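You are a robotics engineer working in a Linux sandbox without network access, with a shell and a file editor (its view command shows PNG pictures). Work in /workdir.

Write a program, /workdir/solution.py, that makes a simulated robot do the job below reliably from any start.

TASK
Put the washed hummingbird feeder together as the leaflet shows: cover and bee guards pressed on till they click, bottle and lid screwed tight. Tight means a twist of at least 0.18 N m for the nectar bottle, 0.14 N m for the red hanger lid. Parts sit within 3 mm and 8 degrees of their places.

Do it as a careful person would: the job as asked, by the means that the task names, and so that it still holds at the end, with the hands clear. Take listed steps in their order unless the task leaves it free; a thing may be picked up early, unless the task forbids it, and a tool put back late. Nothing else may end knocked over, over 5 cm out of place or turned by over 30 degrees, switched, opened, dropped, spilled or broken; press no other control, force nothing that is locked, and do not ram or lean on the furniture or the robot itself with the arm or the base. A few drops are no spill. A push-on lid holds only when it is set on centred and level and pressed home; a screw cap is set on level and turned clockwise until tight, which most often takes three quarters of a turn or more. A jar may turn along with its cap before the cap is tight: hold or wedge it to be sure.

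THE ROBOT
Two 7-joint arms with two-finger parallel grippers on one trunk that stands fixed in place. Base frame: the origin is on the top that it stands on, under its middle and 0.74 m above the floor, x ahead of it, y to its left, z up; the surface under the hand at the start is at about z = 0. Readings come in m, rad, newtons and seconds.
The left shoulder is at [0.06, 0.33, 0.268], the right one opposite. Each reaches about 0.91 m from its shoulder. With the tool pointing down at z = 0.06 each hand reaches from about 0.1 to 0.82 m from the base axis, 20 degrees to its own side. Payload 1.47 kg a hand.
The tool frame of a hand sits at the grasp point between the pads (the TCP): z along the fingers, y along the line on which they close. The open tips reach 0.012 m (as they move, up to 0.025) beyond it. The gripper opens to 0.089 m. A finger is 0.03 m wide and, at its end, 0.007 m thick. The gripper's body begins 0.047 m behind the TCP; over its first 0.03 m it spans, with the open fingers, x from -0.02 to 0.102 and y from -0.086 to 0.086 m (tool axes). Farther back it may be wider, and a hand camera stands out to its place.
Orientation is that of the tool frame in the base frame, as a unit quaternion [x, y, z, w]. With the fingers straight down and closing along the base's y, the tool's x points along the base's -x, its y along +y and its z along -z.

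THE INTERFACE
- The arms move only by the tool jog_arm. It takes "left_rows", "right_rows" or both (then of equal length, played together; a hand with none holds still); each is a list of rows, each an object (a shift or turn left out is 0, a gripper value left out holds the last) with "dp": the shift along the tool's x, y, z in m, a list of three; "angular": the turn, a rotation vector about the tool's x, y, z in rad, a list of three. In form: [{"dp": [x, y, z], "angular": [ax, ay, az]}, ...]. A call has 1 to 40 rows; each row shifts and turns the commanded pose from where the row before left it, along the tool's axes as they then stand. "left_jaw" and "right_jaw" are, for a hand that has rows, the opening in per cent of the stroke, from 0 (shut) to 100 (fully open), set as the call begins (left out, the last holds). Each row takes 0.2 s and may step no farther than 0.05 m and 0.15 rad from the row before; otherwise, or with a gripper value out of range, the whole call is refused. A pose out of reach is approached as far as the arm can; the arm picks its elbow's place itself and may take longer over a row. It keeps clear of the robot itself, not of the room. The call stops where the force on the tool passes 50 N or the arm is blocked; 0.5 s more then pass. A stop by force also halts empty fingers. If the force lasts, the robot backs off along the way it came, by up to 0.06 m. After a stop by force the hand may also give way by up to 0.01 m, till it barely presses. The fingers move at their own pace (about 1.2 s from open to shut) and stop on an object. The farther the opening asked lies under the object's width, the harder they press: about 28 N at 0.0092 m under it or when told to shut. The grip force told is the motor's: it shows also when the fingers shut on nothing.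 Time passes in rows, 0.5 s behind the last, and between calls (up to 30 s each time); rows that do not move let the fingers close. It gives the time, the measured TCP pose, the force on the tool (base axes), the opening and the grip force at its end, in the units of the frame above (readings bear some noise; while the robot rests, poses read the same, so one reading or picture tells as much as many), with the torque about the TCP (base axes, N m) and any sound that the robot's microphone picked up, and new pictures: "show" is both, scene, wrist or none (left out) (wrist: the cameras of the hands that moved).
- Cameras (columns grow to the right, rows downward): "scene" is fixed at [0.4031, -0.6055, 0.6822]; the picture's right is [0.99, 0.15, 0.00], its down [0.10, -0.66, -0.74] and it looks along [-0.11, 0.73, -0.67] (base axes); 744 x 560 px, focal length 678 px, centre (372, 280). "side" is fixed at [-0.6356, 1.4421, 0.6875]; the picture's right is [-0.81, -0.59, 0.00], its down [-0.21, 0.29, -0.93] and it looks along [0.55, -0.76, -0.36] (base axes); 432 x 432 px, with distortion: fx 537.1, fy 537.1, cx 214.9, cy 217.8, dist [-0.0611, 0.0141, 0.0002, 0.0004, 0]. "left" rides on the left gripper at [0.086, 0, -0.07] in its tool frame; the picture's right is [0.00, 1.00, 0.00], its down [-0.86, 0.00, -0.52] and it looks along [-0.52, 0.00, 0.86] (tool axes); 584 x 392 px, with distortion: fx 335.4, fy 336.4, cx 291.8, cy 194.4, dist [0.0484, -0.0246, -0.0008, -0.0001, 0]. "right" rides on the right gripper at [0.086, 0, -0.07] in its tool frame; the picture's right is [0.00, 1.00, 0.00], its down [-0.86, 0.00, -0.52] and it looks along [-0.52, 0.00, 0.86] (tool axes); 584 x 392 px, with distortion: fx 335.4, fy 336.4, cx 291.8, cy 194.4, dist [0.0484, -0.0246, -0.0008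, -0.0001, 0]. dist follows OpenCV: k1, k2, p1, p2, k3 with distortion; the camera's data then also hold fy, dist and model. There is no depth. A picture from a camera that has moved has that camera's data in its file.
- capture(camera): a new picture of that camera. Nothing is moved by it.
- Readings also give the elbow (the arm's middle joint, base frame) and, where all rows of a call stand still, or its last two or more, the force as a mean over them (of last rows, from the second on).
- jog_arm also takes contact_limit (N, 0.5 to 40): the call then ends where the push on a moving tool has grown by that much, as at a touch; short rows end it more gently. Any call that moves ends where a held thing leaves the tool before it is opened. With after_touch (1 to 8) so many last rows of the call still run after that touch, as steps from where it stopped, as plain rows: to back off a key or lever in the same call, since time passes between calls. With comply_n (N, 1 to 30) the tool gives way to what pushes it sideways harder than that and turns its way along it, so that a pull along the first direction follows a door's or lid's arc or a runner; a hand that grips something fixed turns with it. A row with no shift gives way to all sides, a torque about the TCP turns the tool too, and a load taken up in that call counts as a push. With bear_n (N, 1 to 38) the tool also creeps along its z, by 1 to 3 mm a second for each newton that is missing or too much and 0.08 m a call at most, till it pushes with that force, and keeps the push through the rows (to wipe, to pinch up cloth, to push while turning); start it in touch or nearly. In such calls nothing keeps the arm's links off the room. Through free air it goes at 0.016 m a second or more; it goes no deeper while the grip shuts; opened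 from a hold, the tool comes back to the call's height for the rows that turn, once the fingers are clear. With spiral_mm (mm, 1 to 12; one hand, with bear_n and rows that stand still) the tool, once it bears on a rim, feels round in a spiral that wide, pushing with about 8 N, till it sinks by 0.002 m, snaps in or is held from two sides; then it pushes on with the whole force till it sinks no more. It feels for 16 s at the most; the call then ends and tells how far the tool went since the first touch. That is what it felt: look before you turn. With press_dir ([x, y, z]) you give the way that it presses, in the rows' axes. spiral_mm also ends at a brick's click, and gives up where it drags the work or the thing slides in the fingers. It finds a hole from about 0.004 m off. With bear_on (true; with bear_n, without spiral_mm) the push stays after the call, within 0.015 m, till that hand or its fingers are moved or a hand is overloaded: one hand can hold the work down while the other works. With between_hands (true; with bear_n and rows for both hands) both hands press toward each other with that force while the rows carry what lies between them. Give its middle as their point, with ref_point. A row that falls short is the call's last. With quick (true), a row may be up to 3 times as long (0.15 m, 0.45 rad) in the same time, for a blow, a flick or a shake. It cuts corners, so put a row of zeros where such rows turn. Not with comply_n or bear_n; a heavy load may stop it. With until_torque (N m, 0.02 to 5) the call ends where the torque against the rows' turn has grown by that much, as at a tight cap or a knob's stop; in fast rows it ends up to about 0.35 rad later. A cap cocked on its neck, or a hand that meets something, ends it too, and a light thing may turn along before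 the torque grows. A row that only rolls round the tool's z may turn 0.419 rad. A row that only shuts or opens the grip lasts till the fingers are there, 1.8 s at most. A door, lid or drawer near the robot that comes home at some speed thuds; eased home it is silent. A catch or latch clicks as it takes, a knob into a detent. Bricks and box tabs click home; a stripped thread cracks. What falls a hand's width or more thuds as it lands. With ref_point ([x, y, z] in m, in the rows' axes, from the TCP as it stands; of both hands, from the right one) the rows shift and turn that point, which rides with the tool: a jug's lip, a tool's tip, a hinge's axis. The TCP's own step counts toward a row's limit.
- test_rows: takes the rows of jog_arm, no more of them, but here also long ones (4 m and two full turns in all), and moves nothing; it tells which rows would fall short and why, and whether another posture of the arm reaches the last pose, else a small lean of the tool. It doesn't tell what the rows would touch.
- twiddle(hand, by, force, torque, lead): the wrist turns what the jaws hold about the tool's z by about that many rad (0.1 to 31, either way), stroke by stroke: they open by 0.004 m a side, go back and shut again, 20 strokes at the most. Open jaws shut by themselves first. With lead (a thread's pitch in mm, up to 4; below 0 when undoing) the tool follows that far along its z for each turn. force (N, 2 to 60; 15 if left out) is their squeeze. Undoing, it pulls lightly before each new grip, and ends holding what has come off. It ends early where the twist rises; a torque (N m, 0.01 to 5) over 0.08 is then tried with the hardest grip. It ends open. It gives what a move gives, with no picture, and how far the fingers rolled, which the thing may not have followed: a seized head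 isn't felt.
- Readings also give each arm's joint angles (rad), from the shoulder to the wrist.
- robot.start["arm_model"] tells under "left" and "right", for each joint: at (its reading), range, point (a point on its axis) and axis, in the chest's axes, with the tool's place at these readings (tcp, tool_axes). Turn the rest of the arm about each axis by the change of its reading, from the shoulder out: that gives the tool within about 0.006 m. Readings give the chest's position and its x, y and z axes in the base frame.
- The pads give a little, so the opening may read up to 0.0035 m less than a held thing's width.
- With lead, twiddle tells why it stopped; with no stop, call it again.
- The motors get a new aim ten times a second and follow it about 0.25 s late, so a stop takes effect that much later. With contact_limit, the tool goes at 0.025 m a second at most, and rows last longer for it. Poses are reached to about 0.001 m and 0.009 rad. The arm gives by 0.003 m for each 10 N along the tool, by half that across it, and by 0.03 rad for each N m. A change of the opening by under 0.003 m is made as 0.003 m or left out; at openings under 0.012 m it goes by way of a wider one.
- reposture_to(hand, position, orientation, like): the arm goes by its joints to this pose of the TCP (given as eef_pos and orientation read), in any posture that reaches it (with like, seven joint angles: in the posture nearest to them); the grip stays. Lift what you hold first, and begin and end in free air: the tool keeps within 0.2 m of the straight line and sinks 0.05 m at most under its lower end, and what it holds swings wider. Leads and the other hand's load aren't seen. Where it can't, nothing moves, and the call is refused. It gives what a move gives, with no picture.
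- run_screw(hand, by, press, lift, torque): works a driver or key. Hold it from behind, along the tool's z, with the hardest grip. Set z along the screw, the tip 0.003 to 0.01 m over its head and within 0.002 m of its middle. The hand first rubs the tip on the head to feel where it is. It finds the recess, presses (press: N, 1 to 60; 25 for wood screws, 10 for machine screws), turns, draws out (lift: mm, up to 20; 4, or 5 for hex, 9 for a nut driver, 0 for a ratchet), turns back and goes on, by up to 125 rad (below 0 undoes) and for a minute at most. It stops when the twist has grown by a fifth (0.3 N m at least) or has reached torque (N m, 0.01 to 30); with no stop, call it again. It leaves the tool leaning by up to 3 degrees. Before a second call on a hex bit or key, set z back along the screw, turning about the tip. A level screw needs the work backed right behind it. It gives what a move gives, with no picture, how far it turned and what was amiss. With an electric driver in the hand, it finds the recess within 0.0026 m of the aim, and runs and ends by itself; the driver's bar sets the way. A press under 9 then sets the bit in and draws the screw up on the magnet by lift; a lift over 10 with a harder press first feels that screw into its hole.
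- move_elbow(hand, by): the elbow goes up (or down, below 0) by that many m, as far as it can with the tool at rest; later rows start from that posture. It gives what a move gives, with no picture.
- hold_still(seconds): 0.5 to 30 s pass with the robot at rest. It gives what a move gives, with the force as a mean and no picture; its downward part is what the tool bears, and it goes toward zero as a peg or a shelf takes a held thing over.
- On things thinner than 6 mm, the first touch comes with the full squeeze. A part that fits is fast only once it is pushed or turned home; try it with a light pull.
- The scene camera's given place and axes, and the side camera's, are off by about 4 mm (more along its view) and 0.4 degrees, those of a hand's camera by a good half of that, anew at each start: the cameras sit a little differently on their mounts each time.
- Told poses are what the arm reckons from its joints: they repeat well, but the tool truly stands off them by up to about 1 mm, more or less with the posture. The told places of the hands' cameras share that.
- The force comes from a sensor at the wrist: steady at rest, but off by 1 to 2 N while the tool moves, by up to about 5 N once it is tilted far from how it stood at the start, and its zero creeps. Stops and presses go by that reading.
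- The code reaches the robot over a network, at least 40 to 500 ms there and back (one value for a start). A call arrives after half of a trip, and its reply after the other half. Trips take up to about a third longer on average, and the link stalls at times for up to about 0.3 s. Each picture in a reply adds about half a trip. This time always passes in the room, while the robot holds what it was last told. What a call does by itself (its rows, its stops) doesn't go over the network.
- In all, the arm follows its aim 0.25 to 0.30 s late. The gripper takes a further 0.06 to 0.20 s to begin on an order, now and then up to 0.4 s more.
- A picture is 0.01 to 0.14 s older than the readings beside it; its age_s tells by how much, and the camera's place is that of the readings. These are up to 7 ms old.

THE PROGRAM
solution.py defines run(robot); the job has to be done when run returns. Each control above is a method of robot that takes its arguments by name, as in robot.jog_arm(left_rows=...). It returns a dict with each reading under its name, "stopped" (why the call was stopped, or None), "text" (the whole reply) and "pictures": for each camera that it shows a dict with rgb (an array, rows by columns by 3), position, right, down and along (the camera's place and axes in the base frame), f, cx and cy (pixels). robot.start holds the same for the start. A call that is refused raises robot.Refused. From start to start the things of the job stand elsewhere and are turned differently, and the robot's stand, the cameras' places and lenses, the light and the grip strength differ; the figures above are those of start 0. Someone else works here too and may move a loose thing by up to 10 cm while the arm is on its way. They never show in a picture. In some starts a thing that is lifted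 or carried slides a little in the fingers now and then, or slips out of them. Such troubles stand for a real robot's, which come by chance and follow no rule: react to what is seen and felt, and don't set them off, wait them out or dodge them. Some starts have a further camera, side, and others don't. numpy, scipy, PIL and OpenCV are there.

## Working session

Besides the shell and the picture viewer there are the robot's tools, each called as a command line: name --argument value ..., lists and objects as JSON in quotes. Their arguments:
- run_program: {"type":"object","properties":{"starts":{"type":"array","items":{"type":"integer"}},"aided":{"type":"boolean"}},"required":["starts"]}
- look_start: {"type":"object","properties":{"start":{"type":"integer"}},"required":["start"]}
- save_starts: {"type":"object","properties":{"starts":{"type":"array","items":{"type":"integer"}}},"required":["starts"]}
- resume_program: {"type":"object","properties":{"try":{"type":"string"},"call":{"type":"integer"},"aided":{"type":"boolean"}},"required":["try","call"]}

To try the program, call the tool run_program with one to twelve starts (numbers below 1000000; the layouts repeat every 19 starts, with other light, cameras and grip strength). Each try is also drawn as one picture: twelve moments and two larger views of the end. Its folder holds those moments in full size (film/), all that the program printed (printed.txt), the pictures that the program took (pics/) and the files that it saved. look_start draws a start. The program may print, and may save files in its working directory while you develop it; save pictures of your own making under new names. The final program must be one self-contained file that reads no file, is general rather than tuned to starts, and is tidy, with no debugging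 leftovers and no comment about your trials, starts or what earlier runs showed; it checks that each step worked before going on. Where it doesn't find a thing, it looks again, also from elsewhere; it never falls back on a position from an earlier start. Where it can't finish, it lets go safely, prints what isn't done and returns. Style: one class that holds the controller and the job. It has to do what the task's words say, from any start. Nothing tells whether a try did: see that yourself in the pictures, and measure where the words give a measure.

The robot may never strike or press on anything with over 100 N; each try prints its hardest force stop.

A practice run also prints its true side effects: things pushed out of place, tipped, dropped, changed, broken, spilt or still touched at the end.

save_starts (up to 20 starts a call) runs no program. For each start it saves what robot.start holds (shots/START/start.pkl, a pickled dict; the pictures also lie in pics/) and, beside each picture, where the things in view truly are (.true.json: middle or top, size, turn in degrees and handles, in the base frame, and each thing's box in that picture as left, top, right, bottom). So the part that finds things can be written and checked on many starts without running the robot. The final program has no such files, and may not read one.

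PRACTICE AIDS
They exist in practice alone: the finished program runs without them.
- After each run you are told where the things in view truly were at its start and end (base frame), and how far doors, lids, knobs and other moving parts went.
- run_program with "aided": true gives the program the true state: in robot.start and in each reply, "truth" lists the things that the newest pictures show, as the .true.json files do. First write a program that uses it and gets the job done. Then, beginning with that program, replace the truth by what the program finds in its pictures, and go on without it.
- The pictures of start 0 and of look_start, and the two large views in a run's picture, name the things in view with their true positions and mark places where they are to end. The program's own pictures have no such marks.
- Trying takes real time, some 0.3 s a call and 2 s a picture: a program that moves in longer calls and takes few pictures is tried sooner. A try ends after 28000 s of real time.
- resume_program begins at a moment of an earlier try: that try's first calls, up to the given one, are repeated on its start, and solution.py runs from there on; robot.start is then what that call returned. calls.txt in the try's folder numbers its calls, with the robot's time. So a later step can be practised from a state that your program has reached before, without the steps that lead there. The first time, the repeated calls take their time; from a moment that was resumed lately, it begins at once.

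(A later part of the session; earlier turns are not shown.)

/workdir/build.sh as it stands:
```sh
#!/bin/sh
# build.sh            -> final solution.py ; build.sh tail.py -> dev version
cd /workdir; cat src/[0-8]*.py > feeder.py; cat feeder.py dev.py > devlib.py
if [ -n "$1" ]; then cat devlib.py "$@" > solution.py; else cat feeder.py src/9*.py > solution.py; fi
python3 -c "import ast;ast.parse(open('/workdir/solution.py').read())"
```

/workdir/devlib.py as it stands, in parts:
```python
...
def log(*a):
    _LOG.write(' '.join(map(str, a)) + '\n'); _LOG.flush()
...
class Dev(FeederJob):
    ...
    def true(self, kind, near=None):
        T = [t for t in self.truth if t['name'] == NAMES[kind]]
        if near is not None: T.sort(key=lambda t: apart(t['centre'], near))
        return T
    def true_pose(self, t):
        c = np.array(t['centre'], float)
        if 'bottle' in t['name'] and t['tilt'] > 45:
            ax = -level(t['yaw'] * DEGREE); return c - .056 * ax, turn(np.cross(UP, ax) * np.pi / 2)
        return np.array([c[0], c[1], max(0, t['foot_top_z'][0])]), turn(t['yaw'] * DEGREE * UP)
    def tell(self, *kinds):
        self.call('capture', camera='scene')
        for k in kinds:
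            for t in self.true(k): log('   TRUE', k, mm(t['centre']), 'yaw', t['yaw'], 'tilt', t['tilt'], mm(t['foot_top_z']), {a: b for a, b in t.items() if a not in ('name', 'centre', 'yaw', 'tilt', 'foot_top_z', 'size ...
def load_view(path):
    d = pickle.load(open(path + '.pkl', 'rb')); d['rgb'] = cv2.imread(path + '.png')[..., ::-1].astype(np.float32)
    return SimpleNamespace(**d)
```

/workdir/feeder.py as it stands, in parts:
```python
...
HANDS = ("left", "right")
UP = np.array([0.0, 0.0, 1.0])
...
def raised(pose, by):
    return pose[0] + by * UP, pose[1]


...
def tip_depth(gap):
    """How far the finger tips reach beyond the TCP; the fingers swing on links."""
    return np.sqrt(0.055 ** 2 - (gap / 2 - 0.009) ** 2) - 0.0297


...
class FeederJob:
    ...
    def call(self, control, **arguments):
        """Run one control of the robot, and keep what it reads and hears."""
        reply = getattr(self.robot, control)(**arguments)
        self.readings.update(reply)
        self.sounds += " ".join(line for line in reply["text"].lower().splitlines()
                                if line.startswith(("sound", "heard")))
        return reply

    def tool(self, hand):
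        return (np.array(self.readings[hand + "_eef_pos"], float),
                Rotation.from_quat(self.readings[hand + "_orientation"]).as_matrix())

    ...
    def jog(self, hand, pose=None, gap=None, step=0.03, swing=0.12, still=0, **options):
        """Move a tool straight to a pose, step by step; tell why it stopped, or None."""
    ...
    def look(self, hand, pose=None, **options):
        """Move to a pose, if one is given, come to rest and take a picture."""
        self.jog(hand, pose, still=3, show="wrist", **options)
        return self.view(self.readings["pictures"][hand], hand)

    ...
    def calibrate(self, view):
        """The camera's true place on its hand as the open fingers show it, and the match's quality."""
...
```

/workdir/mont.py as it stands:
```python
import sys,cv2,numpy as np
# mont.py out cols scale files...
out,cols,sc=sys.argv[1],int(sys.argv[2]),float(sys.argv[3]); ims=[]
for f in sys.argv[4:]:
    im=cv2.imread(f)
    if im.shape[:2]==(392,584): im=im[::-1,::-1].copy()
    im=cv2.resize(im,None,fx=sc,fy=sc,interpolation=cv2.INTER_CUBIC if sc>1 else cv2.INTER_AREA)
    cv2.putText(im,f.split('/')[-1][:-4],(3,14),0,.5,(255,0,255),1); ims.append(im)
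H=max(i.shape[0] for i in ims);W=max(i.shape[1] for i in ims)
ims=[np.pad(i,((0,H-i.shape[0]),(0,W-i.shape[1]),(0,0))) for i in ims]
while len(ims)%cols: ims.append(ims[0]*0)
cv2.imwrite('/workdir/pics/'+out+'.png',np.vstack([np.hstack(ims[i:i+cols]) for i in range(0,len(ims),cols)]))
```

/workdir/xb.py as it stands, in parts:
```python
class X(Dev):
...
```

```bash
cd /workdir; cat > lg.sh <<'E'
#!/bin/sh
# lg.sh run [from-pattern]: compact log
cat /workdir/runs/$1*/log.txt | sed -e "s/jog_ //; s/'//g; s/: the force on the tool changed.*/ touch]/; s/ T\[[^]]*\]//; s/left_jaw/jaw/; s/right_jaw/jaw/; s/  */ /g" | grep -v "capt {camera" | awk '/^ view/{printf " %s",$2;next}{printf "\n%s",$0}' | cut -c1-${W:-230}
E
chmod +x lg.sh; ./lg.sh 007
```

```text
1 t4 repo r [ 250. -450.2 350. ] yaw-29 z[ 0.2 -0.1] F[-0.1, -0.1, 0.1] gap88.8/0.1 q[-0.56 -0.87 -0. 2.37 -0. 1.63 -0.06] 
2 t8 repo l [300.1 349.9 299.6] yaw-0 z[-0.1 0.1] F[0.2, 0.0, 0.1] gap88.8/0.1 q[-0.08 -0.84 -0. 2.51 -0. 1.48 -0.08] 
3 t9 {jaw: 100.0} l [300.3 349.9 299.9] yaw-0 z[-0.1 0.1] F[0.1, 0.1, 0.0] gap88.8/0.1  v001
cal left 1.0 [ 0.8 0.1 -7.2] [-0.1 -0. 0.1]
4 t11 {jaw: 100.0} r [ 249.9 -450.2 350.1] yaw-28 z[0.1 0.1] F[0.0, 0.0, 0.1] gap88.8/0.0  v002
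cal right 0.9571428571428572 [0.6 1.4 3.6] [ 0. 0. -0.]
5 t12 repo l [359.9 250.3 130. ] yaw-15 z[-0.4 -0.1] F[0.1, 0.2, 0.0] gap88.8/0.0 q[ 0.25 -0.4 0.01 2.74 0.01 0.81 -0.01] 
6 t14 l [360.2 250.1 120.1] yaw-15 z[0.3 0.2] F[0.2, 0.0, 0.1] gap88.8/0.1  v003
 fit basin [361.2 250.1 0. ] r[ 0. 0. -90.] moved [1.2 0.1 0. ] seen 1.00 q 0.74 c 15
7 t15 l [359.7 249.9 130.2] yaw-15 z[0.3 0.2] F[0.2, 0.2, 0.5] gap88.8/0.1 
8 t18 repo l [237.2 528.5 130. ] yaw-222 z[-0.1 0. ] F[0.0, 0.0, 0.2] gap88.8/0.0 q[-0.83 -0.59 -0.01 2.87 -0.01 0.87 1.58] 
9 t20 {jaw: 22.5} l [238.3 527.3 71.9] yaw-222 z[-0.1 0.1] F[0.1, 0.0, 0.2] gap20.1/0.0  v004
 fit perch [198.8 485. 0. ] r[ -0. -0. -100.] moved [-0.2 0. 0. ] seen 0.73 q 0.70 c 10
10 t22 l [237.3 528. 32.2] yaw-222 z[ 0.3 -0.2] F[-0.1, -0.1, 0.1] gap20.1/0.1 
11 t23 {jaw: 0.0} l [237.2 528. 32.1] yaw-222 z[ 0.3 -0.2] F[0.0, -0.1, 0.1] gap5.3/27.1 
12 t25 l [237.3 528. 32.1] yaw-222 z[ 0.3 -0.2] F[0.0, -0.1, 0.1] gap5.3/26.8  v005
 fit perch [198.8 484.5 0. ] r[ -0. -0. -100.] moved [ 0. -0.5 0. ] seen 0.45 q 0.58 c 8
13 t27 l [237.2 527.8 92.1] yaw-222 z[0.1 0.2] F[0.0, -0.1, -0.5] gap5.3/26.8  v006
 fit perch [198.4 484.4 59.7] r[ -0.4 0.5 -100. ] moved [-0.1 -0.2 -0.1] seen 0.45 q 0.67 c 16
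 TRUE perch [199. 484. 66.] yaw -100.0 tilt 1 [57. 75.] 
15 t29 l [237.3 527.9 129.6] yaw-222 z[0. 0.1] F[0.3, 0.1, -0.4] gap5.3/26.7 
16 t31 repo l [410.6 218.3 129.4] yaw57 z[-0.1 -0.2] F[0.3, 0.1, -0.2] gap5.3/27.1 q[ 0.28 -0.19 0.03 2.55 0.01 0.78 1.29] 
17 t33 l [410.5 219.4 82.8] yaw57 z[0.1 0.2] F[0.3, 0.1, -0.2] gap5.3/26.7  v007
 fit perch [361. 250.7 50.1] r[ 1. -1.2 179.1] moved [-0.5 -0.2 -0.6] seen 0.45 q 0.57 c 12
 fit basin [360.5 251.1 0. ] r[ 0. 0. -90.] moved [-0.7 1. 0. ] seen 0.77 q 0.59 c 11
 fit rim [360.6 251.1 0. ] r[ 0. 0. -90.] moved [0.1 0.1 0. ] seen 0.76 q 0.42 c 7
 TRUE perch [362. 250. 57.] yaw 180.0 tilt 1 [49. 66.] 
19 t35 l [409.2 220.2 69.1] yaw57 z[ 0.7 -0.3] F[0.1, -0.1, 0.0] gap5.3/26.8 
 fine [-0.5 0. 5.5]
20 t36 l [409.8 219.7 69.4] yaw57 z[ 0.7 -1.1] F[0.3, 0.0, -0.1] gap5.3/26.9 
 fine [ 0.1 -0.5 5.8]
21 t38 l [410.1 220.8 67.2] yaw57 z[ 0.7 -0.4] F[0.0, 0.1, -0.1] gap5.3/27.0 
 fine [0.4 0.6 3.6]
22 t39 l [409.4 219.9 65.8] yaw57 z[ 0.7 -0.4] F[0.1, 0.2, -0.1] gap5.3/26.4 
 fine [-0.3 -0.3 2.2]
23 t40 l [409.5 219.9 65.9] yaw57 z[ 0.7 -0.4] F[0.2, 0.1, -0.2] gap5.3/26.7  v008
24 t43 {contact_limit: 3} l [409.6 220.1 55.1] yaw57 z[ 0.7 -0.4] F[0.2, 0.1, 0.5] gap5.3/26.6 ["stopped in row 6 (left hand) touch]
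25 t44 l [409.6 220.1 55.1] yaw57 z[ 0.7 -0.4] F[0.2, 0.1, 0.4] gap5.3/26.7  v009
 TRUE perch [361. 251. 29.] yaw 180.0 tilt 1 [19. 38.] 
 TRUE basin [360. 250. 15.] yaw -90.0 tilt 0 [ 0. 30.] 
27 t46 {jaw: 15.75} l [409.7 220. 55.4] yaw57 z[ 0.7 -0.4] F[0.7, -0.4, 1.1] gap13.5/0.0  v010
28 t48 l [408.8 219.9 135.1] yaw57 z[ 0.7 -0.4] F[0.2, 0.0, 0.0] gap13.9/0.0  v011
 TRUE perch [359. 251. 10.] yaw 180.0 tilt 0 [ 3. 18.] 
 TRUE basin [358. 252. 15.] yaw -90.0 tilt 0 [ 0. 30.] 
30 t51 repo l [360.7 251.7 130.2] yaw-15 z[-0.2 0.3] F[0.1, 0.1, 0.1] gap13.9/0.1 q[ 0.25 -0.4 0. 2.73 -0. 0.81 0. ] 
31 t52 l [359.8 250.5 120. ] yaw-15 z[ 0.3 -0.2] F[0.1, 0.0, 0.1] gap13.9/0.0  v012
 fit basin [358.8 251.8 0. ] r[ 0. 0. -90.] moved [-1.7 0.8 0. ] seen 0.86 q 0.69 c 14
 fit rim [358.6 251.9 0. ] r[ 0. 0. -90.] moved [-0.2 0. 0. ] seen 0.86 q 0.67 c 12
 fit perch [359.2 251.1 3.4] r[ -0.4 0.7 -90. ] moved [ 0.4 -0.7 -0.1] seen 0.83 q 0.71 c 13
32 t54 l [360. 250.4 129.9] yaw-15 z[ 0.3 -0.2] F[0.0, 0.1, 0.1] gap13.9/0.0 
33 t56 repo l [316.5 90.5 130.2] yaw-43 z[ 0.1 -0.1] F[-0.1, 0.0, 0.1] gap13.9/0.2 q[ 0.75 -0.25 0. 2.61 0. 0.78 -0. ] 
34 t58 l [315.5 88.8 99.8] yaw-43 z[-0. -0.1] F[0.1, -0.1, 0.1] gap13.9/0.0  v013
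 fit cover [316.8 89.3 0. ] r[ -0. -0. -119.] moved [ 0.8 -0.7 0. ] seen 0.84 q 0.84 c 33
 ports [316.7 89.4 0. ] r[ -0. -0. -163.7] 3 0.1
35 t60 l [315.4 89.4 130. ] yaw-43 z[ 0.1 -0.1] F[0.1, -0.1, 0.1] gap13.9/0.0 
36 t61 repo l [316.7 89.2 129.6] yaw-28 z[-0. -0.1] F[0.0, 0.1, -0.1] gap13.9/0.1 q[ 0.77 -0.25 -0.02 2.61 -0. 0.78 0.26] 
37 t63 {jaw: 58.49} l [316.6 89.3 80.1] yaw-29 z[-0.2 0.2] F[0.1, 0.1, 0.2] gap52.1/0.1  v014
 fit cover [317. 89.6 0. ] r[ -0. -0. -163.7] moved [0.3 0.3 0. ] seen 0.85 q 0.90 c 29
38 t65 l [317.4 89.7 38.2] yaw-28 z[-0. -0.1] F[0.0, 0.0, 0.2] gap52.1/0.0 
39 t67 {jaw: 0.0} l [317.4 89.8 38.3] yaw-28 z[-0. -0.1] F[-0.2, 0.2, 0.5] gap39.9/26.9 
40 t68 l [317.4 89.7 38.3] yaw-28 z[-0. -0.1] F[0.3, -0.4, 0.1] gap39.9/26.4  v015
 fit cover [317.2 89.9 0. ] r[ -0. -0. -163.7] moved [0.2 0.2 0. ] seen 0.73 q 0.81 c 26
41 t71 l [317.3 89.4 99.2] yaw-29 z[0.4 0.2] F[0.0, 0.1, -0.6] gap39.9/27.0  v016
 fit cover [317.4 89.8 60.8] r[ 1.3 -0.1 -164.1] moved [ 0.1 -0. -0.1] seen 0.73 q 1.00 c 31
42 t73 l [317.3 90. 160.5] yaw-29 z[0.3 0.3] F[0.3, -0.1, -0.7] gap39.9/27.1 
43 t74 repo l [358.4 251.8 160.2] yaw-29 z[-0.1 0. ] F[0.2, -0.1, -0.6] gap39.9/26.8 q[ 0.26 -0.47 0. 2.69 0. 0.92 -0.24] 
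44 t77 l [359.6 251.4 73.8] yaw-29 z[-0.1 0. ] F[0.2, 0.0, -0.5] gap39.9/26.3 
 fine [ 0.6 -0.2 5.4]
45 t78 l [358.9 252.1 73.9] yaw-29 z[ 0. -0.] F[0.0, 0.0, -0.5] gap39.9/26.3 
 fine [-0.1 0.5 5.5]
46 t80 l [358.9 250.6 71.6] yaw-29 z[ 0. -0.] F[-0.1, 0.1, -0.4] gap39.9/26.7 
 fine [-0.1 -1. 3.2]
47 t81 l [359. 252. 70.9] yaw-29 z[ 0. -0.] F[-0.1, 0.1, -0.5] gap39.9/27.1 
 fine [0. 0.4 2.5]
48 t83 {contact_limit: 4} l [359.4 251.8 61.6] yaw-29 z[-0. -0.1] F[0.2, 0.2, 0.7] gap39.9/26.4 ["stopped in row 8 (left hand) touch]
49 t85 {bear_n: 30} l [361.5 251.1 58.2] yaw-29 z[ 0.1 -0.1] F[-6.7, 0.9, 26.5] gap39.9/26.4 [heard: snap]
 TRUE cover [360. 252. 38.] yaw -119.0 tilt 0 [22. 53.] 
 TRUE basin [360. 252. 15.] yaw -90.0 tilt 0 [ 0. 30.] 
51 t88 {jaw: 58.49} l [361.3 251.2 58.3] yaw-29 z[ 0.1 -0.1] F[0.0, 0.2, 0.1] gap52.1/0.1  v017
52 t90 l [358.8 251.6 126.6] yaw-29 z[ 0.2 -0.2] F[0.0, 0.2, 0.0] gap52.1/0.1  v018
53 t92 repo l [361.2 251.4 129.7] yaw-29 z[ 0.1 -0.1] F[0.0, 0.1, -0.1] gap52.1/0.0 q[ 0.25 -0.4 0. 2.74 0. 0.8 -0.25] 
54 t93 l [361.5 250.9 112.3] yaw-28 z[-0.2 0.1] F[0.0, 0.0, 0.0] gap52.1/0.1  v019
 fit cover [361. 251.4 22. ] r[ -0. -0. -163.9] moved [-0.4 0.1 0. ] seen 0.86 q 1.00 c 36
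 ports [360.5 251.6 22. ] r[ -0. -0. -163.9] 4 0.1
 TRUE cover [360. 252. 38.] yaw -119.0 tilt 0 [22. 53.] 
 TRUE basin [360. 252. 15.] yaw -90.0 tilt 0 [ 0. 30.] 
 TRUE perch [361. 251. 10.] yaw 180.0 tilt 0 [ 3. 18.] 
=== FLOWERS
56 t94 l [361.3 250.3 130.3] yaw-28 z[-0.1 0. ] F[0.0, 0.0, 0.0] gap52.1/0.1 
57 t96 repo l [416.6 361.6 129.8] yaw5 z[0. 0.] F[0.0, 0.1, 0.1] gap52.1/0.0 q[-0.08 -0.22 -0.01 2.58 -0. 0.78 0. ] 
58 t98 {jaw: 51.74} l [415.5 360.1 71.4] yaw5 z[0. 0.] F[0.1, 0.2, -0.1] gap45.9/0.1  v020
 fit flower [416. 361.6 0. ] r[ -0. -0. -137.4] moved [0. 0.6 0. ] seen 1.00 q 0.81 c 75
59 t100 l [416.4 361.6 30.4] yaw-11 z[-0.2 0. ] F[0.1, 0.0, 0.1] gap45.9/0.1 
60 t102 {jaw: 29.25} l [416.3 361.7 30.4] yaw-11 z[-0.2 0. ] F[0.1, 0.1, 0.2] gap30.4/16.5 
61 t104 l [416.3 361.7 30.4] yaw-11 z[-0.2 0. ] F[0.1, 0.1, 0.2] gap30.4/16.3  v021
 fit flower [416.4 361.6 0. ] r[ -0. -0. -137.1] moved [0.4 0. 0. ] seen 0.63 q 0.91 c 35
62 t106 l [414.9 361.6 90.4] yaw-11 z[-0.1 0.1] F[0.1, 0.0, -0.1] gap30.4/16.7  v022
 fit flower [415.1 361.5 59.9] r[ 0.5 -0.3 -138.1] moved [-0. -0.1 -0.1] seen 0.63 q 0.68 c 21
63 t108 l [415.3 361.3 130.6] yaw-11 z[0. 0.1] F[0.2, 0.0, -0.1] gap30.4/17.2 
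64 t110 repo l [320.8 240.1 130.2] yaw16 z[-0.2 -0.1] F[0.1, 0.2, 0.1] gap30.4/16.5 q[ 0.34 -0.55 -0.01 2.84 -0. 0.85 0.61] 
65 t111 l [321.2 240.2 113.3] yaw16 z[0.3 0. ] F[0.0, 0.0, 0.1] gap30.4/16.5  v023
 ports ([360.6 252. 22. ] r[ -0. -0. -163.8], 3, np.float64(0.2))
66 t113 l [319.5 240.5 89. ] yaw17 z[0.1 0.1] F[0.2, -0.1, 0.1] gap30.4/16.5 
 fine [-1.3 0.2 5.5]
67 t114 l [321.4 240.7 89.3] yaw16 z[-0.2 -0.3] F[0.2, 0.0, 0.0] gap30.4/16.6 
 fine [0.6 0.4 5.8]
68 t116 l [320.8 239.9 87.3] yaw16 z[0.2 0.1] F[0.0, 0.0, 0.0] gap30.4/16.0 
 fine [ 0. -0.4 3.8]
69 t117 l [321.3 240.6 84.9] yaw16 z[0.1 0.1] F[0.2, 0.1, 0.0] gap30.4/17.0 
 fine [0.5 0.3 1.4]
70 t118 l [321.4 240.6 85. ] yaw16 z[0.2 0.1] F[0.1, 0.1, 0.1] gap30.4/16.1  v024
71 t120 {contact_limit: 3} l [321.5 240.4 82. ] yaw16 z[0.1 0.1] F[0.1, 0.0, 0.3] gap30.4/17.0 ["stopped in row 4 (left hand) touch]
 part at [321.8 240.4 51.5] r[ 0.8 -0.3 -110.7]
72 t121 l [321.6 240.4 82. ] yaw16 z[0.2 0.1] F[0.0, 0.1, 0.1] gap30.4/16.1  v025
73 t123 {jaw: 44.99} l [321.6 240.4 82. ] yaw16 z[-0.2 -0.3] F[0.1, 0.1, 0.2] gap39.6/0.0  v026
74 t125 l [321.3 239.9 132.1] yaw16 z[-0.2 0.1] F[0.1, 0.1, 0.0] gap39.6/0.0  v027
 TRUE flower [320. 241. 40.] yaw -157.0 tilt 0 [34. 45.] 
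 TRUE flower [449. 552. 6.] yaw 27.0 tilt 0 [ 0. 11.] 
 TRUE flower [252. 289. 6.] yaw -174.0 tilt 0 [ 0. 11.] 
 TRUE flower [402. 473. 6.] yaw -70.0 tilt 0 [ 0. 11.] 
76 t127 repo l [402.1 473.7 130.2] yaw22 z[-0.1 -0.2] F[0.3, 0.0, 0.1] gap39.6/0.2 q[-0.38 -0.18 -0.02 2.54 0. 0.78 -0.01] 
77 t129 {jaw: 51.74} l [402. 472.3 70.8] yaw23 z[0.1 0.1] F[0.1, -0.1, 0.1] gap45.5/0.1  v028
 fit flower [402.6 473.1 0. ] r[ 0. 0. -88.1] moved [0.6 0.1 0. ] seen 1.00 q 0.82 c 70
78 t131 l [402.9 473.2 30.6] yaw38 z[-0.1 -0. ] F[0.1, 0.1, 0.0] gap45.5/0.0 
79 t133 {jaw: 29.25} l [402.9 473.2 30.6] yaw38 z[-0.1 -0. ] F[0.2, 0.1, 0.1] gap30.4/19.1 
80 t134 l [402.9 473.2 30.6] yaw38 z[-0.1 -0. ] F[0.2, 0.1, 0.1] gap30.4/19.4  v029
 fit flower [402.7 473. 0. ] r[ 0. 0. -88.5] moved [ 0.1 -0. 0. ] seen 0.63 q 0.85 c 45
81 t137 l [402.2 472.8 90.5] yaw38 z[0.1 0. ] F[0.1, 0.1, 0.0] gap30.4/19.1  v030
 fit flower [402.2 472.6 59.8] r[ 0.5 -0.1 -89.1] moved [ 0.1 -0.1 -0.1] seen 0.63 q 0.75 c 24
82 t138 l [401.7 472.9 130.1] yaw38 z[0.1 0. ] F[-0.1, 0.3, 0.1] gap30.4/19.1 
83 t141 repo l [372.2 211.4 130.2] yaw-74 z[-0.1 -0.1] F[-0.3, -0.3, -0.6] gap30.4/18.7 q[ 0.35 -0.31 0.01 2.66 0. 0.79 -0.93] 
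84 t142 l [372.2 213.2 113.4] yaw-74 z[-0.1 0.1] F[0.2, 0.1, 0.1] gap30.4/18.6  v031
 ports ([360.4 251.2 22. ] r[ -0. -0. -163.8], 2, np.float64(0.2))
85 t144 l [372. 212.1 89.6] yaw-74 z[-0. 0.2] F[0.2, 0.0, 0.0] gap30.4/18.6 
 fine [-0.1 0. 5.9]
86 t145 l [372.1 212.1 89.6] yaw-74 z[-0. 0.2] F[0.2, 0.1, 0.0] gap30.4/19.3  v032
87 t149 {contact_limit: 3} l [372.1 211.8 64.6] yaw-74 z[-0.1 0.1] F[0.2, -0.1, 0.1] gap30.4/18.9 
 part at [371.8 212. 33.9] r[ 0. 0.4 158.9]
88 t150 l [372.3 211.7 64.9] yaw-74 z[-0. 0.2] F[0.1, 0.0, 0.1] gap30.4/18.5  v033
89 t152 {jaw: 44.99} l [372.3 211.7 64.8] yaw-74 z[-0.1 0.1] F[0.2, -0.1, 0.0] gap39.9/0.1  v034
90 t154 l [372.3 211.8 115.4] yaw-74 z[0.2 0. ] F[0.2, 0.1, -0.1] gap39.9/0.0  v035
 TRUE flower [320. 240. 40.] yaw -157.0 tilt 0 [34. 45.] 
 TRUE flower [449. 552. 6.] yaw 27.0 tilt 0 [ 0. 11.] 
 TRUE flower [252. 289. 6.] yaw -174.0 tilt 0 [ 0. 11.] 
 TRUE flower [372. 212. 40.] yaw 178.0 tilt 0 [34. 45.] 
=== GUARDS
92 t155 l [372.2 211. 129.6] yaw-74 z[ 0.3 -0. ] F[0.2, -0.1, 0.0] gap39.9/0.0 
93 t157 repo l [473.1 303. 129.7] yaw-4 z[-0.2 0. ] F[0.3, -0.1, -0.1] gap39.9/0.1 q[ 0.1 -0.04 -0.03 2.39 -0. 0.79 0. ] 
94 t159 {jaw: 33.75} l [472.9 302.7 68.3] yaw-4 z[0.5 0.1] F[0.1, 0.0, 0.1] gap30.0/0.1  v036
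 fit guard [473.5 302.5 0. ] r[ 0. 0. -84.] moved [ 0.5 -0.5 0. ] seen 1.00 q 0.86 c 24
95 t161 l [473.4 302.5 28.3] yaw-4 z[-0.3 0. ] F[0.0, 0.1, -0.1] gap30.0/0.1 
96 t163 {jaw: 0.0} l [473.4 302.5 28.2] yaw-4 z[-0.3 0. ] F[0.0, 0.1, -0.1] gap14.9/28.0 
97 t164 l [473.4 302.5 28.2] yaw-4 z[-0.3 0. ] F[0.0, 0.1, -0.1] gap14.9/28.7  v037
 fit guard [473.7 303.6 0. ] r[ 0. 0. -84.] moved [0.2 1.2 0. ] seen 0.47 q 0.14 c 2
98 t167 l [473.5 303.2 88.7] yaw-4 z[ 0.1 -0.3] F[0.2, 0.0, -0.1] gap14.9/27.7  v038
 fit guard [473.9 303. 60.5] r[ 0.1 -0.6 -84. ] moved [-0.1 -1.2 0. ] seen 0.47 q 0.41 c 6
99 t168 l [473.6 303. 129.3] yaw-4 z[ 0.1 -0.3] F[0.2, 0.1, -0.2] gap14.9/28.0 
100 t170 repo l [320.4 240.2 129.6] yaw16 z[-0. 0.2] F[0.2, -0.1, 0.1] gap14.9/27.7 q[ 0.33 -0.55 0. 2.84 -0. 0.85 0.62] 
101 t172 l [320.8 240.1 111.8] yaw16 z[-0.1 -0.2] F[-0.1, 0.2, 0.0] gap14.9/28.2  v039
 ports ([360.8 252.2 22. ] r[ -0. -0. -163.7], 3, np.float64(0.2))
102 t173 l [320.9 240.3 87.3] yaw16 z[-0.1 -0.2] F[0.2, 0.1, -0.2] gap14.9/28.1 
 fine [0.2 0.1 6.1]
103 t174 l [320.9 240.3 87.3] yaw16 z[-0.1 -0.2] F[0.1, 0.1, -0.1] gap14.9/28.2  v040
104 t177 {contact_limit: 2} l [321. 239.9 74.8] yaw16 z[0.2 0.1] F[0.1, 0.1, 0.5] gap14.9/27.2 ["stopped in row 8 (left hand) touch]
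 part at [321.5 240. 46.6] r[ 0.5 -0.4 -64.2]
105 t179 {bear_n: 4} l [321.2 239.8 74.7] yaw16 z[0.2 0.1] F[-1.1, 0.6, 3.3] gap14.9/28.2 
106 t181 {bear_n: 7} l [321.5 239.7 74.5] yaw16 z[0.2 0.1] F[-3.3, 1.2, 8.1] gap14.9/28.4 
107 t183 {bear_n: 10} l [321.7 239.8 74.7] yaw16 z[0.3 0. ] F[-3.1, 0.1, 9.8] gap14.9/27.8 
108 t185 {bear_n: 14} l [322.2 239.7 74.5] yaw16 z[0.2 0. ] F[-5.6, 0.9, 15.3] gap14.9/27.6 
109 t187 {bear_n: 18} l [322.5 239.7 73.4] yaw16 z[0.3 0. ] F[-6.4, 1.3, 17.6] gap14.9/27.8 [heard: snap]
 part at [323. 239.7 45.2] r[ 0.5 -0.6 -64.2]
110 t188 l [322.9 239.6 73.4] yaw16 z[0.3 0. ] F[-5.6, 1.0, 17.2] gap14.9/27.8  v041
111 t191 {jaw: 27.0} l [322.7 239.6 73.5] yaw16 z[0.2 0.1] F[0.2, 0.0, 0.0] gap23.8/0.1  v042
112 t193 l [321.7 240.1 116.9] yaw16 z[0.2 0.1] F[0.2, 0.1, -0.1] gap23.8/0.0  v043
 TRUE guard [323. 240. 53.] yaw -64.0 tilt 0 [46. 60.] 
 TRUE guard [522. 34. 7.] yaw 37.0 tilt 0 [ 0. 15.] 
 TRUE guard [131. 91. 7.] yaw 93.0 tilt 0 [ 0. 15.] 
 TRUE guard [496. 249. 7.] yaw 145.0 tilt 0 [ 0. 15.] 
114 t194 l [321.7 239.8 130.1] yaw16 z[0.3 0. ] F[0.3, -0.1, 0.2] gap23.8/0.1 
115 t196 repo l [496.7 249.5 130.3] yaw-11 z[-0.1 0.1] F[-0.1, 0.1, 0.0] gap23.8/0.0 q[ 0.21 0.05 -0.03 2.28 -0. 0.81 -0. ] 
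116 t198 {jaw: 33.75} l [495.1 247.9 67.8] yaw-11 z[ 0.2 -0.1] F[0.2, 0.0, 0.0] gap29.7/0.1  v044
 fit guard [496.5 248.6 0. ] r[ 0. 0. 145.] moved [ 0.5 -0.4 0. ] seen 1.00 q 0.75 c 18
117 t200 l [496.8 249.3 28.2] yaw-10 z[-0. -0.2] F[-0.1, -0.1, -0.1] gap29.7/0.1 
118 t201 {jaw: 0.0} l [496.9 249.3 28.3] yaw-10 z[-0. -0.1] F[0.1, -0.1, 0.1] gap14.9/27.8 
119 t203 l [496.9 249.3 28.3] yaw-10 z[-0. -0.1] F[0.1, -0.1, 0.1] gap14.9/28.1  v045
 fit guard [496.9 249.4 0. ] r[ 0. 0. 145.] moved [0.4 0.7 0. ] seen 0.47 q 0.00 c 2
120 t205 l [497. 248.3 87.9] yaw-11 z[-0.2 0.1] F[-0.1, 0.2, -0.3] gap14.9/28.1  v046
 fit guard [496.7 248.5 59.6] r[ 0.3 -0.3 145. ] moved [-0.2 -0. 0. ] seen 0.45 q 0.67 c 8
121 t207 l [496.3 248.7 130.3] yaw-11 z[-0.2 0.1] F[0.0, 0.0, -0.3] gap14.9/28.5 
122 t209 repo l [371.6 211.9 129.8] yaw-74 z[0.1 0.1] F[0.2, 0.1, 0.0] gap14.9/27.7 q[ 0.35 -0.31 0.02 2.67 0. 0.79 -0.93] 
123 t210 l [371.9 211.8 111.1] yaw-74 z[-0.1 -0.2] F[0.1, 0.0, -0.2] gap14.9/27.9  v047
 ports ([362.6 250.6 22. ] r[ -0. -0. -163.4], 2, np.float64(0.2))
124 t212 l [372.1 212.1 87.3] yaw-74 z[0.1 0.1] F[0.1, 0.1, 0.0] gap14.9/27.8 
 fine [0.3 0.1 6. ]
125 t213 l [372.1 212.1 87.4] yaw-74 z[0.1 0.1] F[0.0, 0.0, -0.1] gap14.9/28.2  v048
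126 t215 {contact_limit: 2} l [372.9 211.7 79.6] yaw-74 z[0.1 0.1] F[0.1, 0.0, -0.2] gap14.9/28.3 ["stopped in row 7 (left hand) touch]
 part at [372.9 212. 51.3] r[ 0. -0.2 81.6]
127 t217 {bear_n: 4} l [373. 211.9 74.9] yaw-74 z[0.1 0.1] F[-0.5, 0.2, 4.6] gap14.9/27.9 
128 t219 {bear_n: 7} l [373.1 211.5 74.8] yaw-74 z[0.2 0. ] F[-1.2, -0.4, 7.0] gap14.9/27.9 
129 t221 {bear_n: 10} l [373.4 211.5 74.7] yaw-74 z[0.2 0. ] F[-2.3, -0.1, 9.7] gap14.9/27.6 
130 t223 {bear_n: 14} l [373.5 211.3 74.5] yaw-74 z[0.2 0.1] F[-2.9, 2.0, 13.8] gap14.9/27.6 
131 t225 {bear_n: 18} l [373.6 211.6 73.7] yaw-74 z[0.1 0.1] F[-5.9, 1.4, 17.4] gap14.9/27.9 [heard: snap]
 part at [373.6 211.9 45.4] r[ 0. -0.2 81.6]
132 t227 l [373.8 211.5 73.7] yaw-74 z[0.2 0.1] F[-3.2, 1.5, 15.5] gap14.9/28.2  v049
133 t229 {jaw: 27.0} l [373.8 211.3 73.8] yaw-74 z[0.1 0.2] F[0.0, 0.1, -0.2] gap24.1/0.0  v050
134 t231 l [372.3 212.3 116.1] yaw-74 z[0.1 0.2] F[0.0, 0.0, -0.2] gap24.1/0.0  v051
 TRUE guard [323. 240. 53.] yaw -64.0 tilt 0 [46. 60.] 
 TRUE guard [522. 34. 7.] yaw 37.0 tilt 0 [ 0. 15.] 
 TRUE guard [131. 91. 7.] yaw 93.0 tilt 0 [ 0. 15.] 
 TRUE guard [374. 212. 53.] yaw 81.0 tilt 0 [46. 60.] 
=== SEAL
136 t232 l [371.9 212.3 130.5] yaw-74 z[0.2 0. ] F[0.0, -0.1, -0.2] gap24.1/0.0 
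137 t235 repo l [297.5 -93.4 129.7] yaw-61 z[ 0. -0.] F[0.2, 0.0, -0.2] gap24.1/0.0 q[ 1.05 0.18 0.01 2.13 -0. 0.84 0. ] 
138 t238 {jaw: 50.62} l [296.7 -95.2 68.2] yaw-61 z[ 0. -0.] F[0.1, -0.1, -0.2] gap44.9/0.0  v052
 fit seal [297. -94.7 0. ] r[ 0. 0. 36.] moved [-0. -0.7 0. ] seen 1.00 q 0.57 c 9
139 t240 l [296.9 -94.1 27.8] yaw-61 z[-0.1 0.1] F[0.1, 0.0, -0.2] gap44.9/0.1 
140 t241 {jaw: 31.5} l [296.9 -94.1 28. ] yaw-61 z[-0.1 0.1] F[0.1, 0.0, 0.3] gap28.4/1.0 
141 t243 l [296.8 -94.1 27.9] yaw-61 z[-0.1 0.1] F[0.2, 0.1, 0.2] gap28.4/1.1  v053
 fit seal [297. -94.5 0. ] r[ 0. 0. 36.] moved [0. 0.3 0. ] seen 0.74 q 0.25 c 1
142 t246 l [297.4 -94.3 88.2] yaw-61 z[ 0.1 -0.1] F[0.1, -0.1, -0.3] gap28.1/0.1  v054
 fit seal [298.8 -94.1 60.3] r[-0.1 -0. 36.5] moved [1.2 0.6 0. ] seen 0.76 q 0.00 c 0
143 t247 l [297.2 -94.3 129.7] yaw-61 z[ 0.1 -0.1] F[-0.1, 0.0, -0.2] gap28.1/0.0 
144 t249 repo l [359.1 250.9 129.7] yaw-29 z[ 0.1 -0.1] F[0.0, -0.1, -0.2] gap28.1/0.1 q[ 0.26 -0.41 -0. 2.74 0. 0.8 -0.25] 
145 t250 l [359.2 250.5 108.7] yaw-29 z[ 0.1 -0.1] F[-0.1, -0.1, -0.1] gap28.1/0.1  v055
 ports ([361.9 252.3 22. ] r[ -0. -0. -166.5], 2, np.float64(0.8))
146 t252 l [359.6 250.4 84.4] yaw-29 z[-0.3 0.3] F[0.1, -0.1, -0.1] gap28.1/0.0 
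 fine [ 0.3 -0.3 6. ]
147 t253 l [359.2 250.5 83.5] yaw-29 z[ 0.1 -0. ] F[0.0, -0.1, -0.2] gap28.1/0.0 
 fine [-0.1 -0.2 5.1]
148 t255 l [359.2 250.5 83.5] yaw-29 z[ 0.1 -0. ] F[0.0, 0.0, -0.2] gap28.1/0.0  v056
149 t257 {contact_limit: 2} l [359.3 250.6 75.2] yaw-29 z[ 0.1 -0. ] F[-0.4, 0.3, 0.9] gap28.1/0.1 ["stopped in row 6 (left hand) touch]
 part at [360.5 251.5 47.3] r[-0.2 -0.2 68.1]
150 t258 l [359.5 250.5 75.2] yaw-29 z[ 0.1 -0. ] F[-0.2, 0.3, 0.5] gap28.1/0.0  v057
151 t260 {jaw: 44.99} l [359.5 250.5 75.2] yaw-29 z[ 0.1 -0. ] F[0.0, 0.1, 0.1] gap39.9/0.0  v058
152 t262 l [359.3 251.4 125.8] yaw-29 z[ 0.1 -0. ] F[0.1, -0.1, -0.5] gap39.9/0.0  v059
 TRUE seal [297. -94. 3.] yaw 38.0 tilt 0 [0. 6.] 
 TRUE cover [362. 251. 38.] yaw -119.0 tilt 0 [22. 53.] 
```

```bash
cd /workdir
python3 mont.py m 4 0.66 runs/007_start8/v0{06,07,09,11,12,22,23,25,27,37,38,39,41,43,47,51,52,53,54,59}.png
```

```text
(no output)
```

View /workdir/pics/m.png

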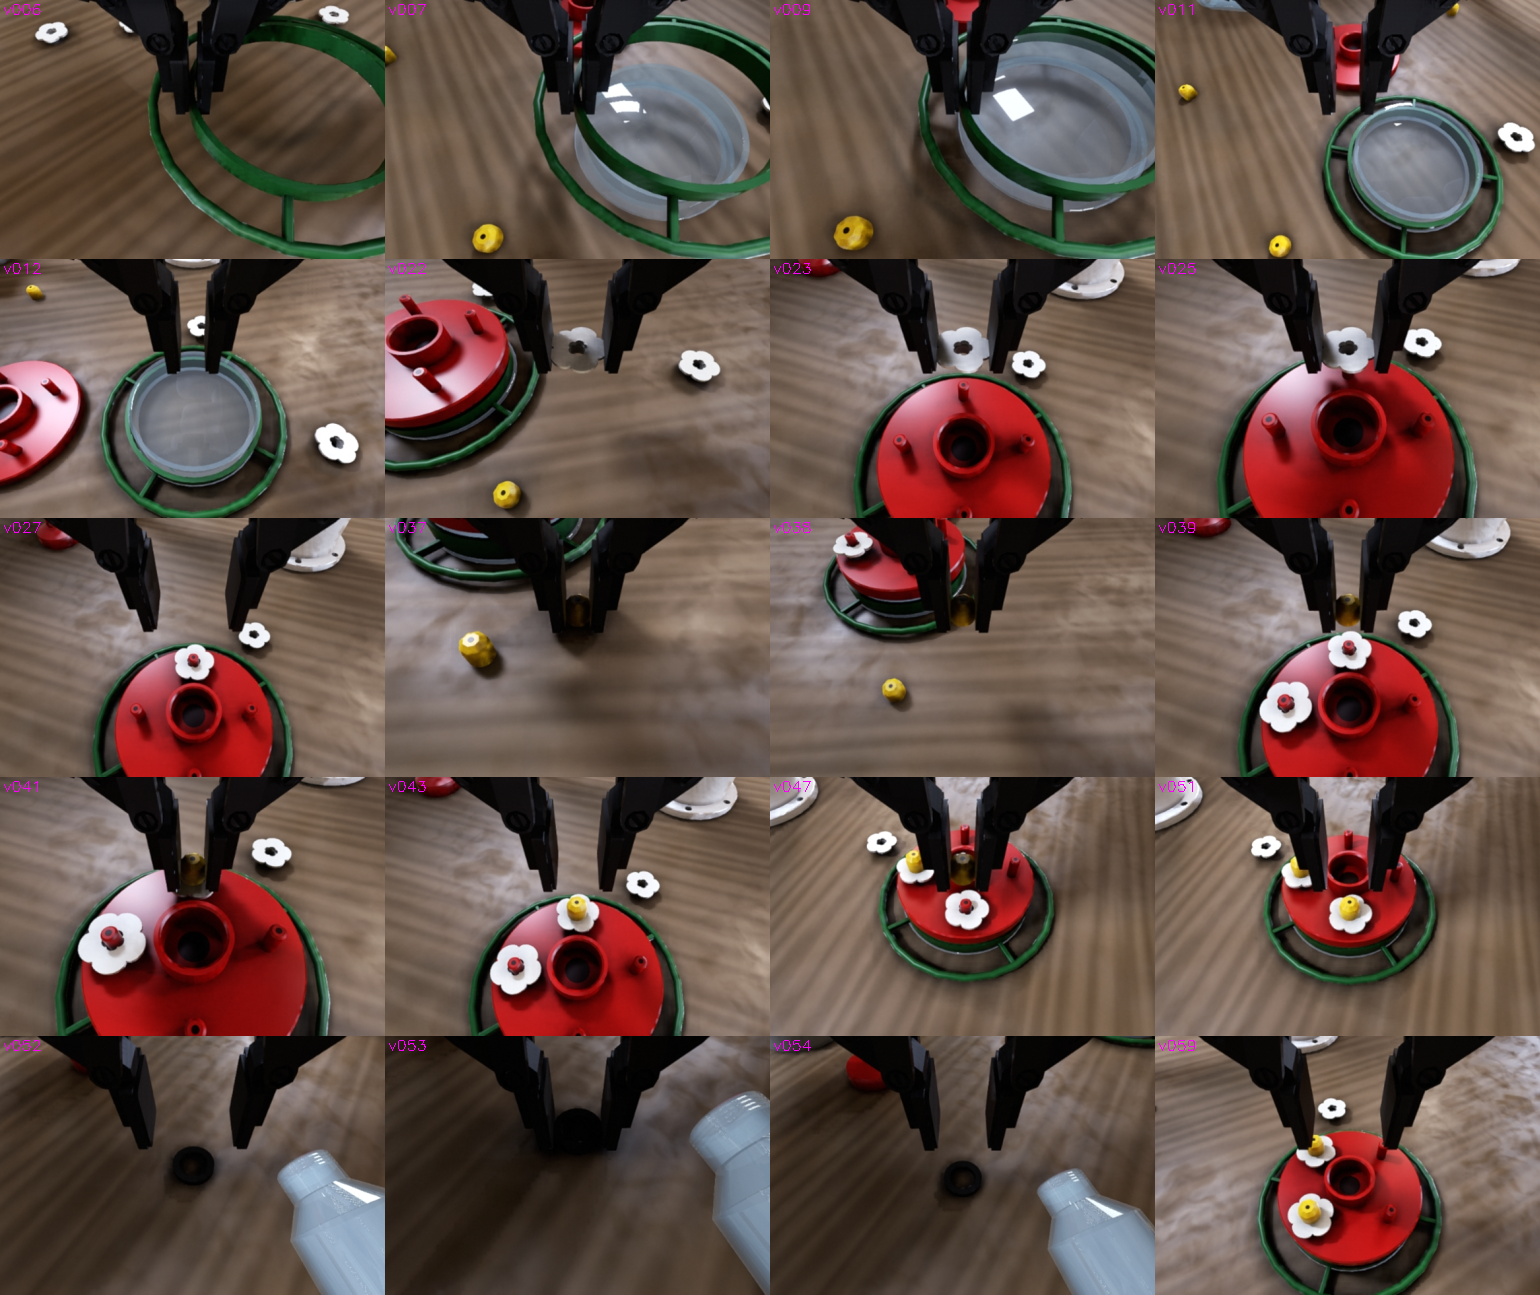

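```bash
cd /workdir && cat >> xb.py <<'E'
    def recal(s,run='007_start8'):
        for h,n in zip(HANDS,('v001','v002')): s.mounts[h]=s.calibrate(load_view(f'/workdir/runs/{run}/{n}'))[0]
        s.call('capture',camera='scene')
E
cat > x3.py <<'E'
def run(robot):
    j=X(robot); j.recal(); h='left'
    seal=j.true_pose(j.true('seal')[0]); R=j.tool(h)[1]; j.look(h,(seal[0]+.07*UP,R),gap=.045)
    for tip,gap in((.003,.025),(.003,.022),(.003,.018),(.0015,.028),(.0015,.025),(.0015,.012)):
        seal=j.true_pose(j.true('seal')[0]); log('--- tip',tip,'gap',gap)
        g=(seal[0]+(tip+tip_depth(.028))*UP,R); j.jog(h,raised(g,.01),gap=.04); j.jog(h,g,step=.005,still=2); j.jog(h,gap=gap); j.look(h)
        j.look(h,raised(g,.03),step=.01); j.tell('seal'); j.jog(h,g,step=.01,still=2); j.jog(h,gap=.04)
        j.jog(h,raised(g,.03)); j.tell('seal')
E
./build.sh xb.py x3.py; sed -n 130,142p runs/007_start8/calls.txt | cut -c1-150
```

```text
130 223.3 s jog_arm
131 225.2 s jog_arm
132 226.6 s jog_arm
133 228.8 s jog_arm
134 230.7 s jog_arm
135 231.0 s capture
136 232.1 s jog_arm
137 234.9 s reposture_to
138 237.6 s jog_arm
139 239.9 s jog_arm
140 241.3 s jog_arm
141 242.6 s jog_arm
142 245.5 s jog_arm
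```

resume_program --try "runs/007_start8" --call 137 --aided true

```text
start 8: the program ran to its end; ended at 316 s after 62 calls; force stops 0; side effects: none; picture: runs/008_start8/film.png
truly, at the start (base frame, m): nectar basin middle [0.36, 0.25, 0.015], turned -90.0 degrees; green perch ring middle [0.199, 0.485, 0.006], turned -100.0 degrees; white feeder flower middle [0.416, 0.361, 0.006], turned 168.0 degrees; white feeder flower middle [0.449, 0.552, 0.006], turned 27.0 degrees; white feeder flower middle [0.252, 0.289, 0.006], turned -174.0 degrees; white feeder flower middle [0.402, 0.473, 0.006], turned -70.0 degrees; black seal ring middle [0.297, -0.094, 0.003], turned 36.0 degrees; red basin cover middle [0.316, 0.09, 0.016], turned -119.0 degrees; yellow bee guard middle [0.473, 0.303, 0.007], turned -84.0 degrees; yellow bee guard middle [0.522, 0.034, 0.007], turned 37.0 degrees; yellow bee guard middle [0.131, 0.091, 0.007], turned 93.0 degrees; yellow bee guard middle [0.496, 0.249, 0.007], turned 145.0 degrees; nectar bottle middle [0.404, -0.112, 0.028], turned 168.0 degrees; red hanger lid middle [0.144, -0.022, 0.018], turned -30.0 degrees; leaflet middle [0.692, 0.203, 0.133], turned -92.0 degrees
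truly, at the end (base frame, m): nectar basin middle [0.362, 0.251, 0.015], turned -90.0 degrees; green perch ring middle [0.363, 0.25, 0.01], turned -180.0 degrees; white feeder flower middle [0.322, 0.24, 0.04], turned -157.0 degrees; white feeder flower middle [0.449, 0.552, 0.006], turned 27.0 degrees; white feeder flower middle [0.252, 0.289, 0.006], turned -174.0 degrees; white feeder flower middle [0.374, 0.212, 0.04], turned 178.0 degrees; black seal ring middle [0.297, -0.094, 0.003], turned 44.0 degrees; red basin cover middle [0.362, 0.251, 0.038], turned -119.0 degrees; yellow bee guard middle [0.323, 0.24, 0.053], turned -64.0 degrees; yellow bee guard middle [0.522, 0.034, 0.007], turned 37.0 degrees; yellow bee guard middle [0.131, 0.091, 0.007], turned 93.0 degrees; yellow bee guard middle [0.374, 0.212, 0.053], turned 81.0 degrees; nectar bottle middle [0.404, -0.112, 0.028], turned 168.0 degrees; red hanger lid middle [0.144, -0.022, 0.018], turned -30.0 degrees
```

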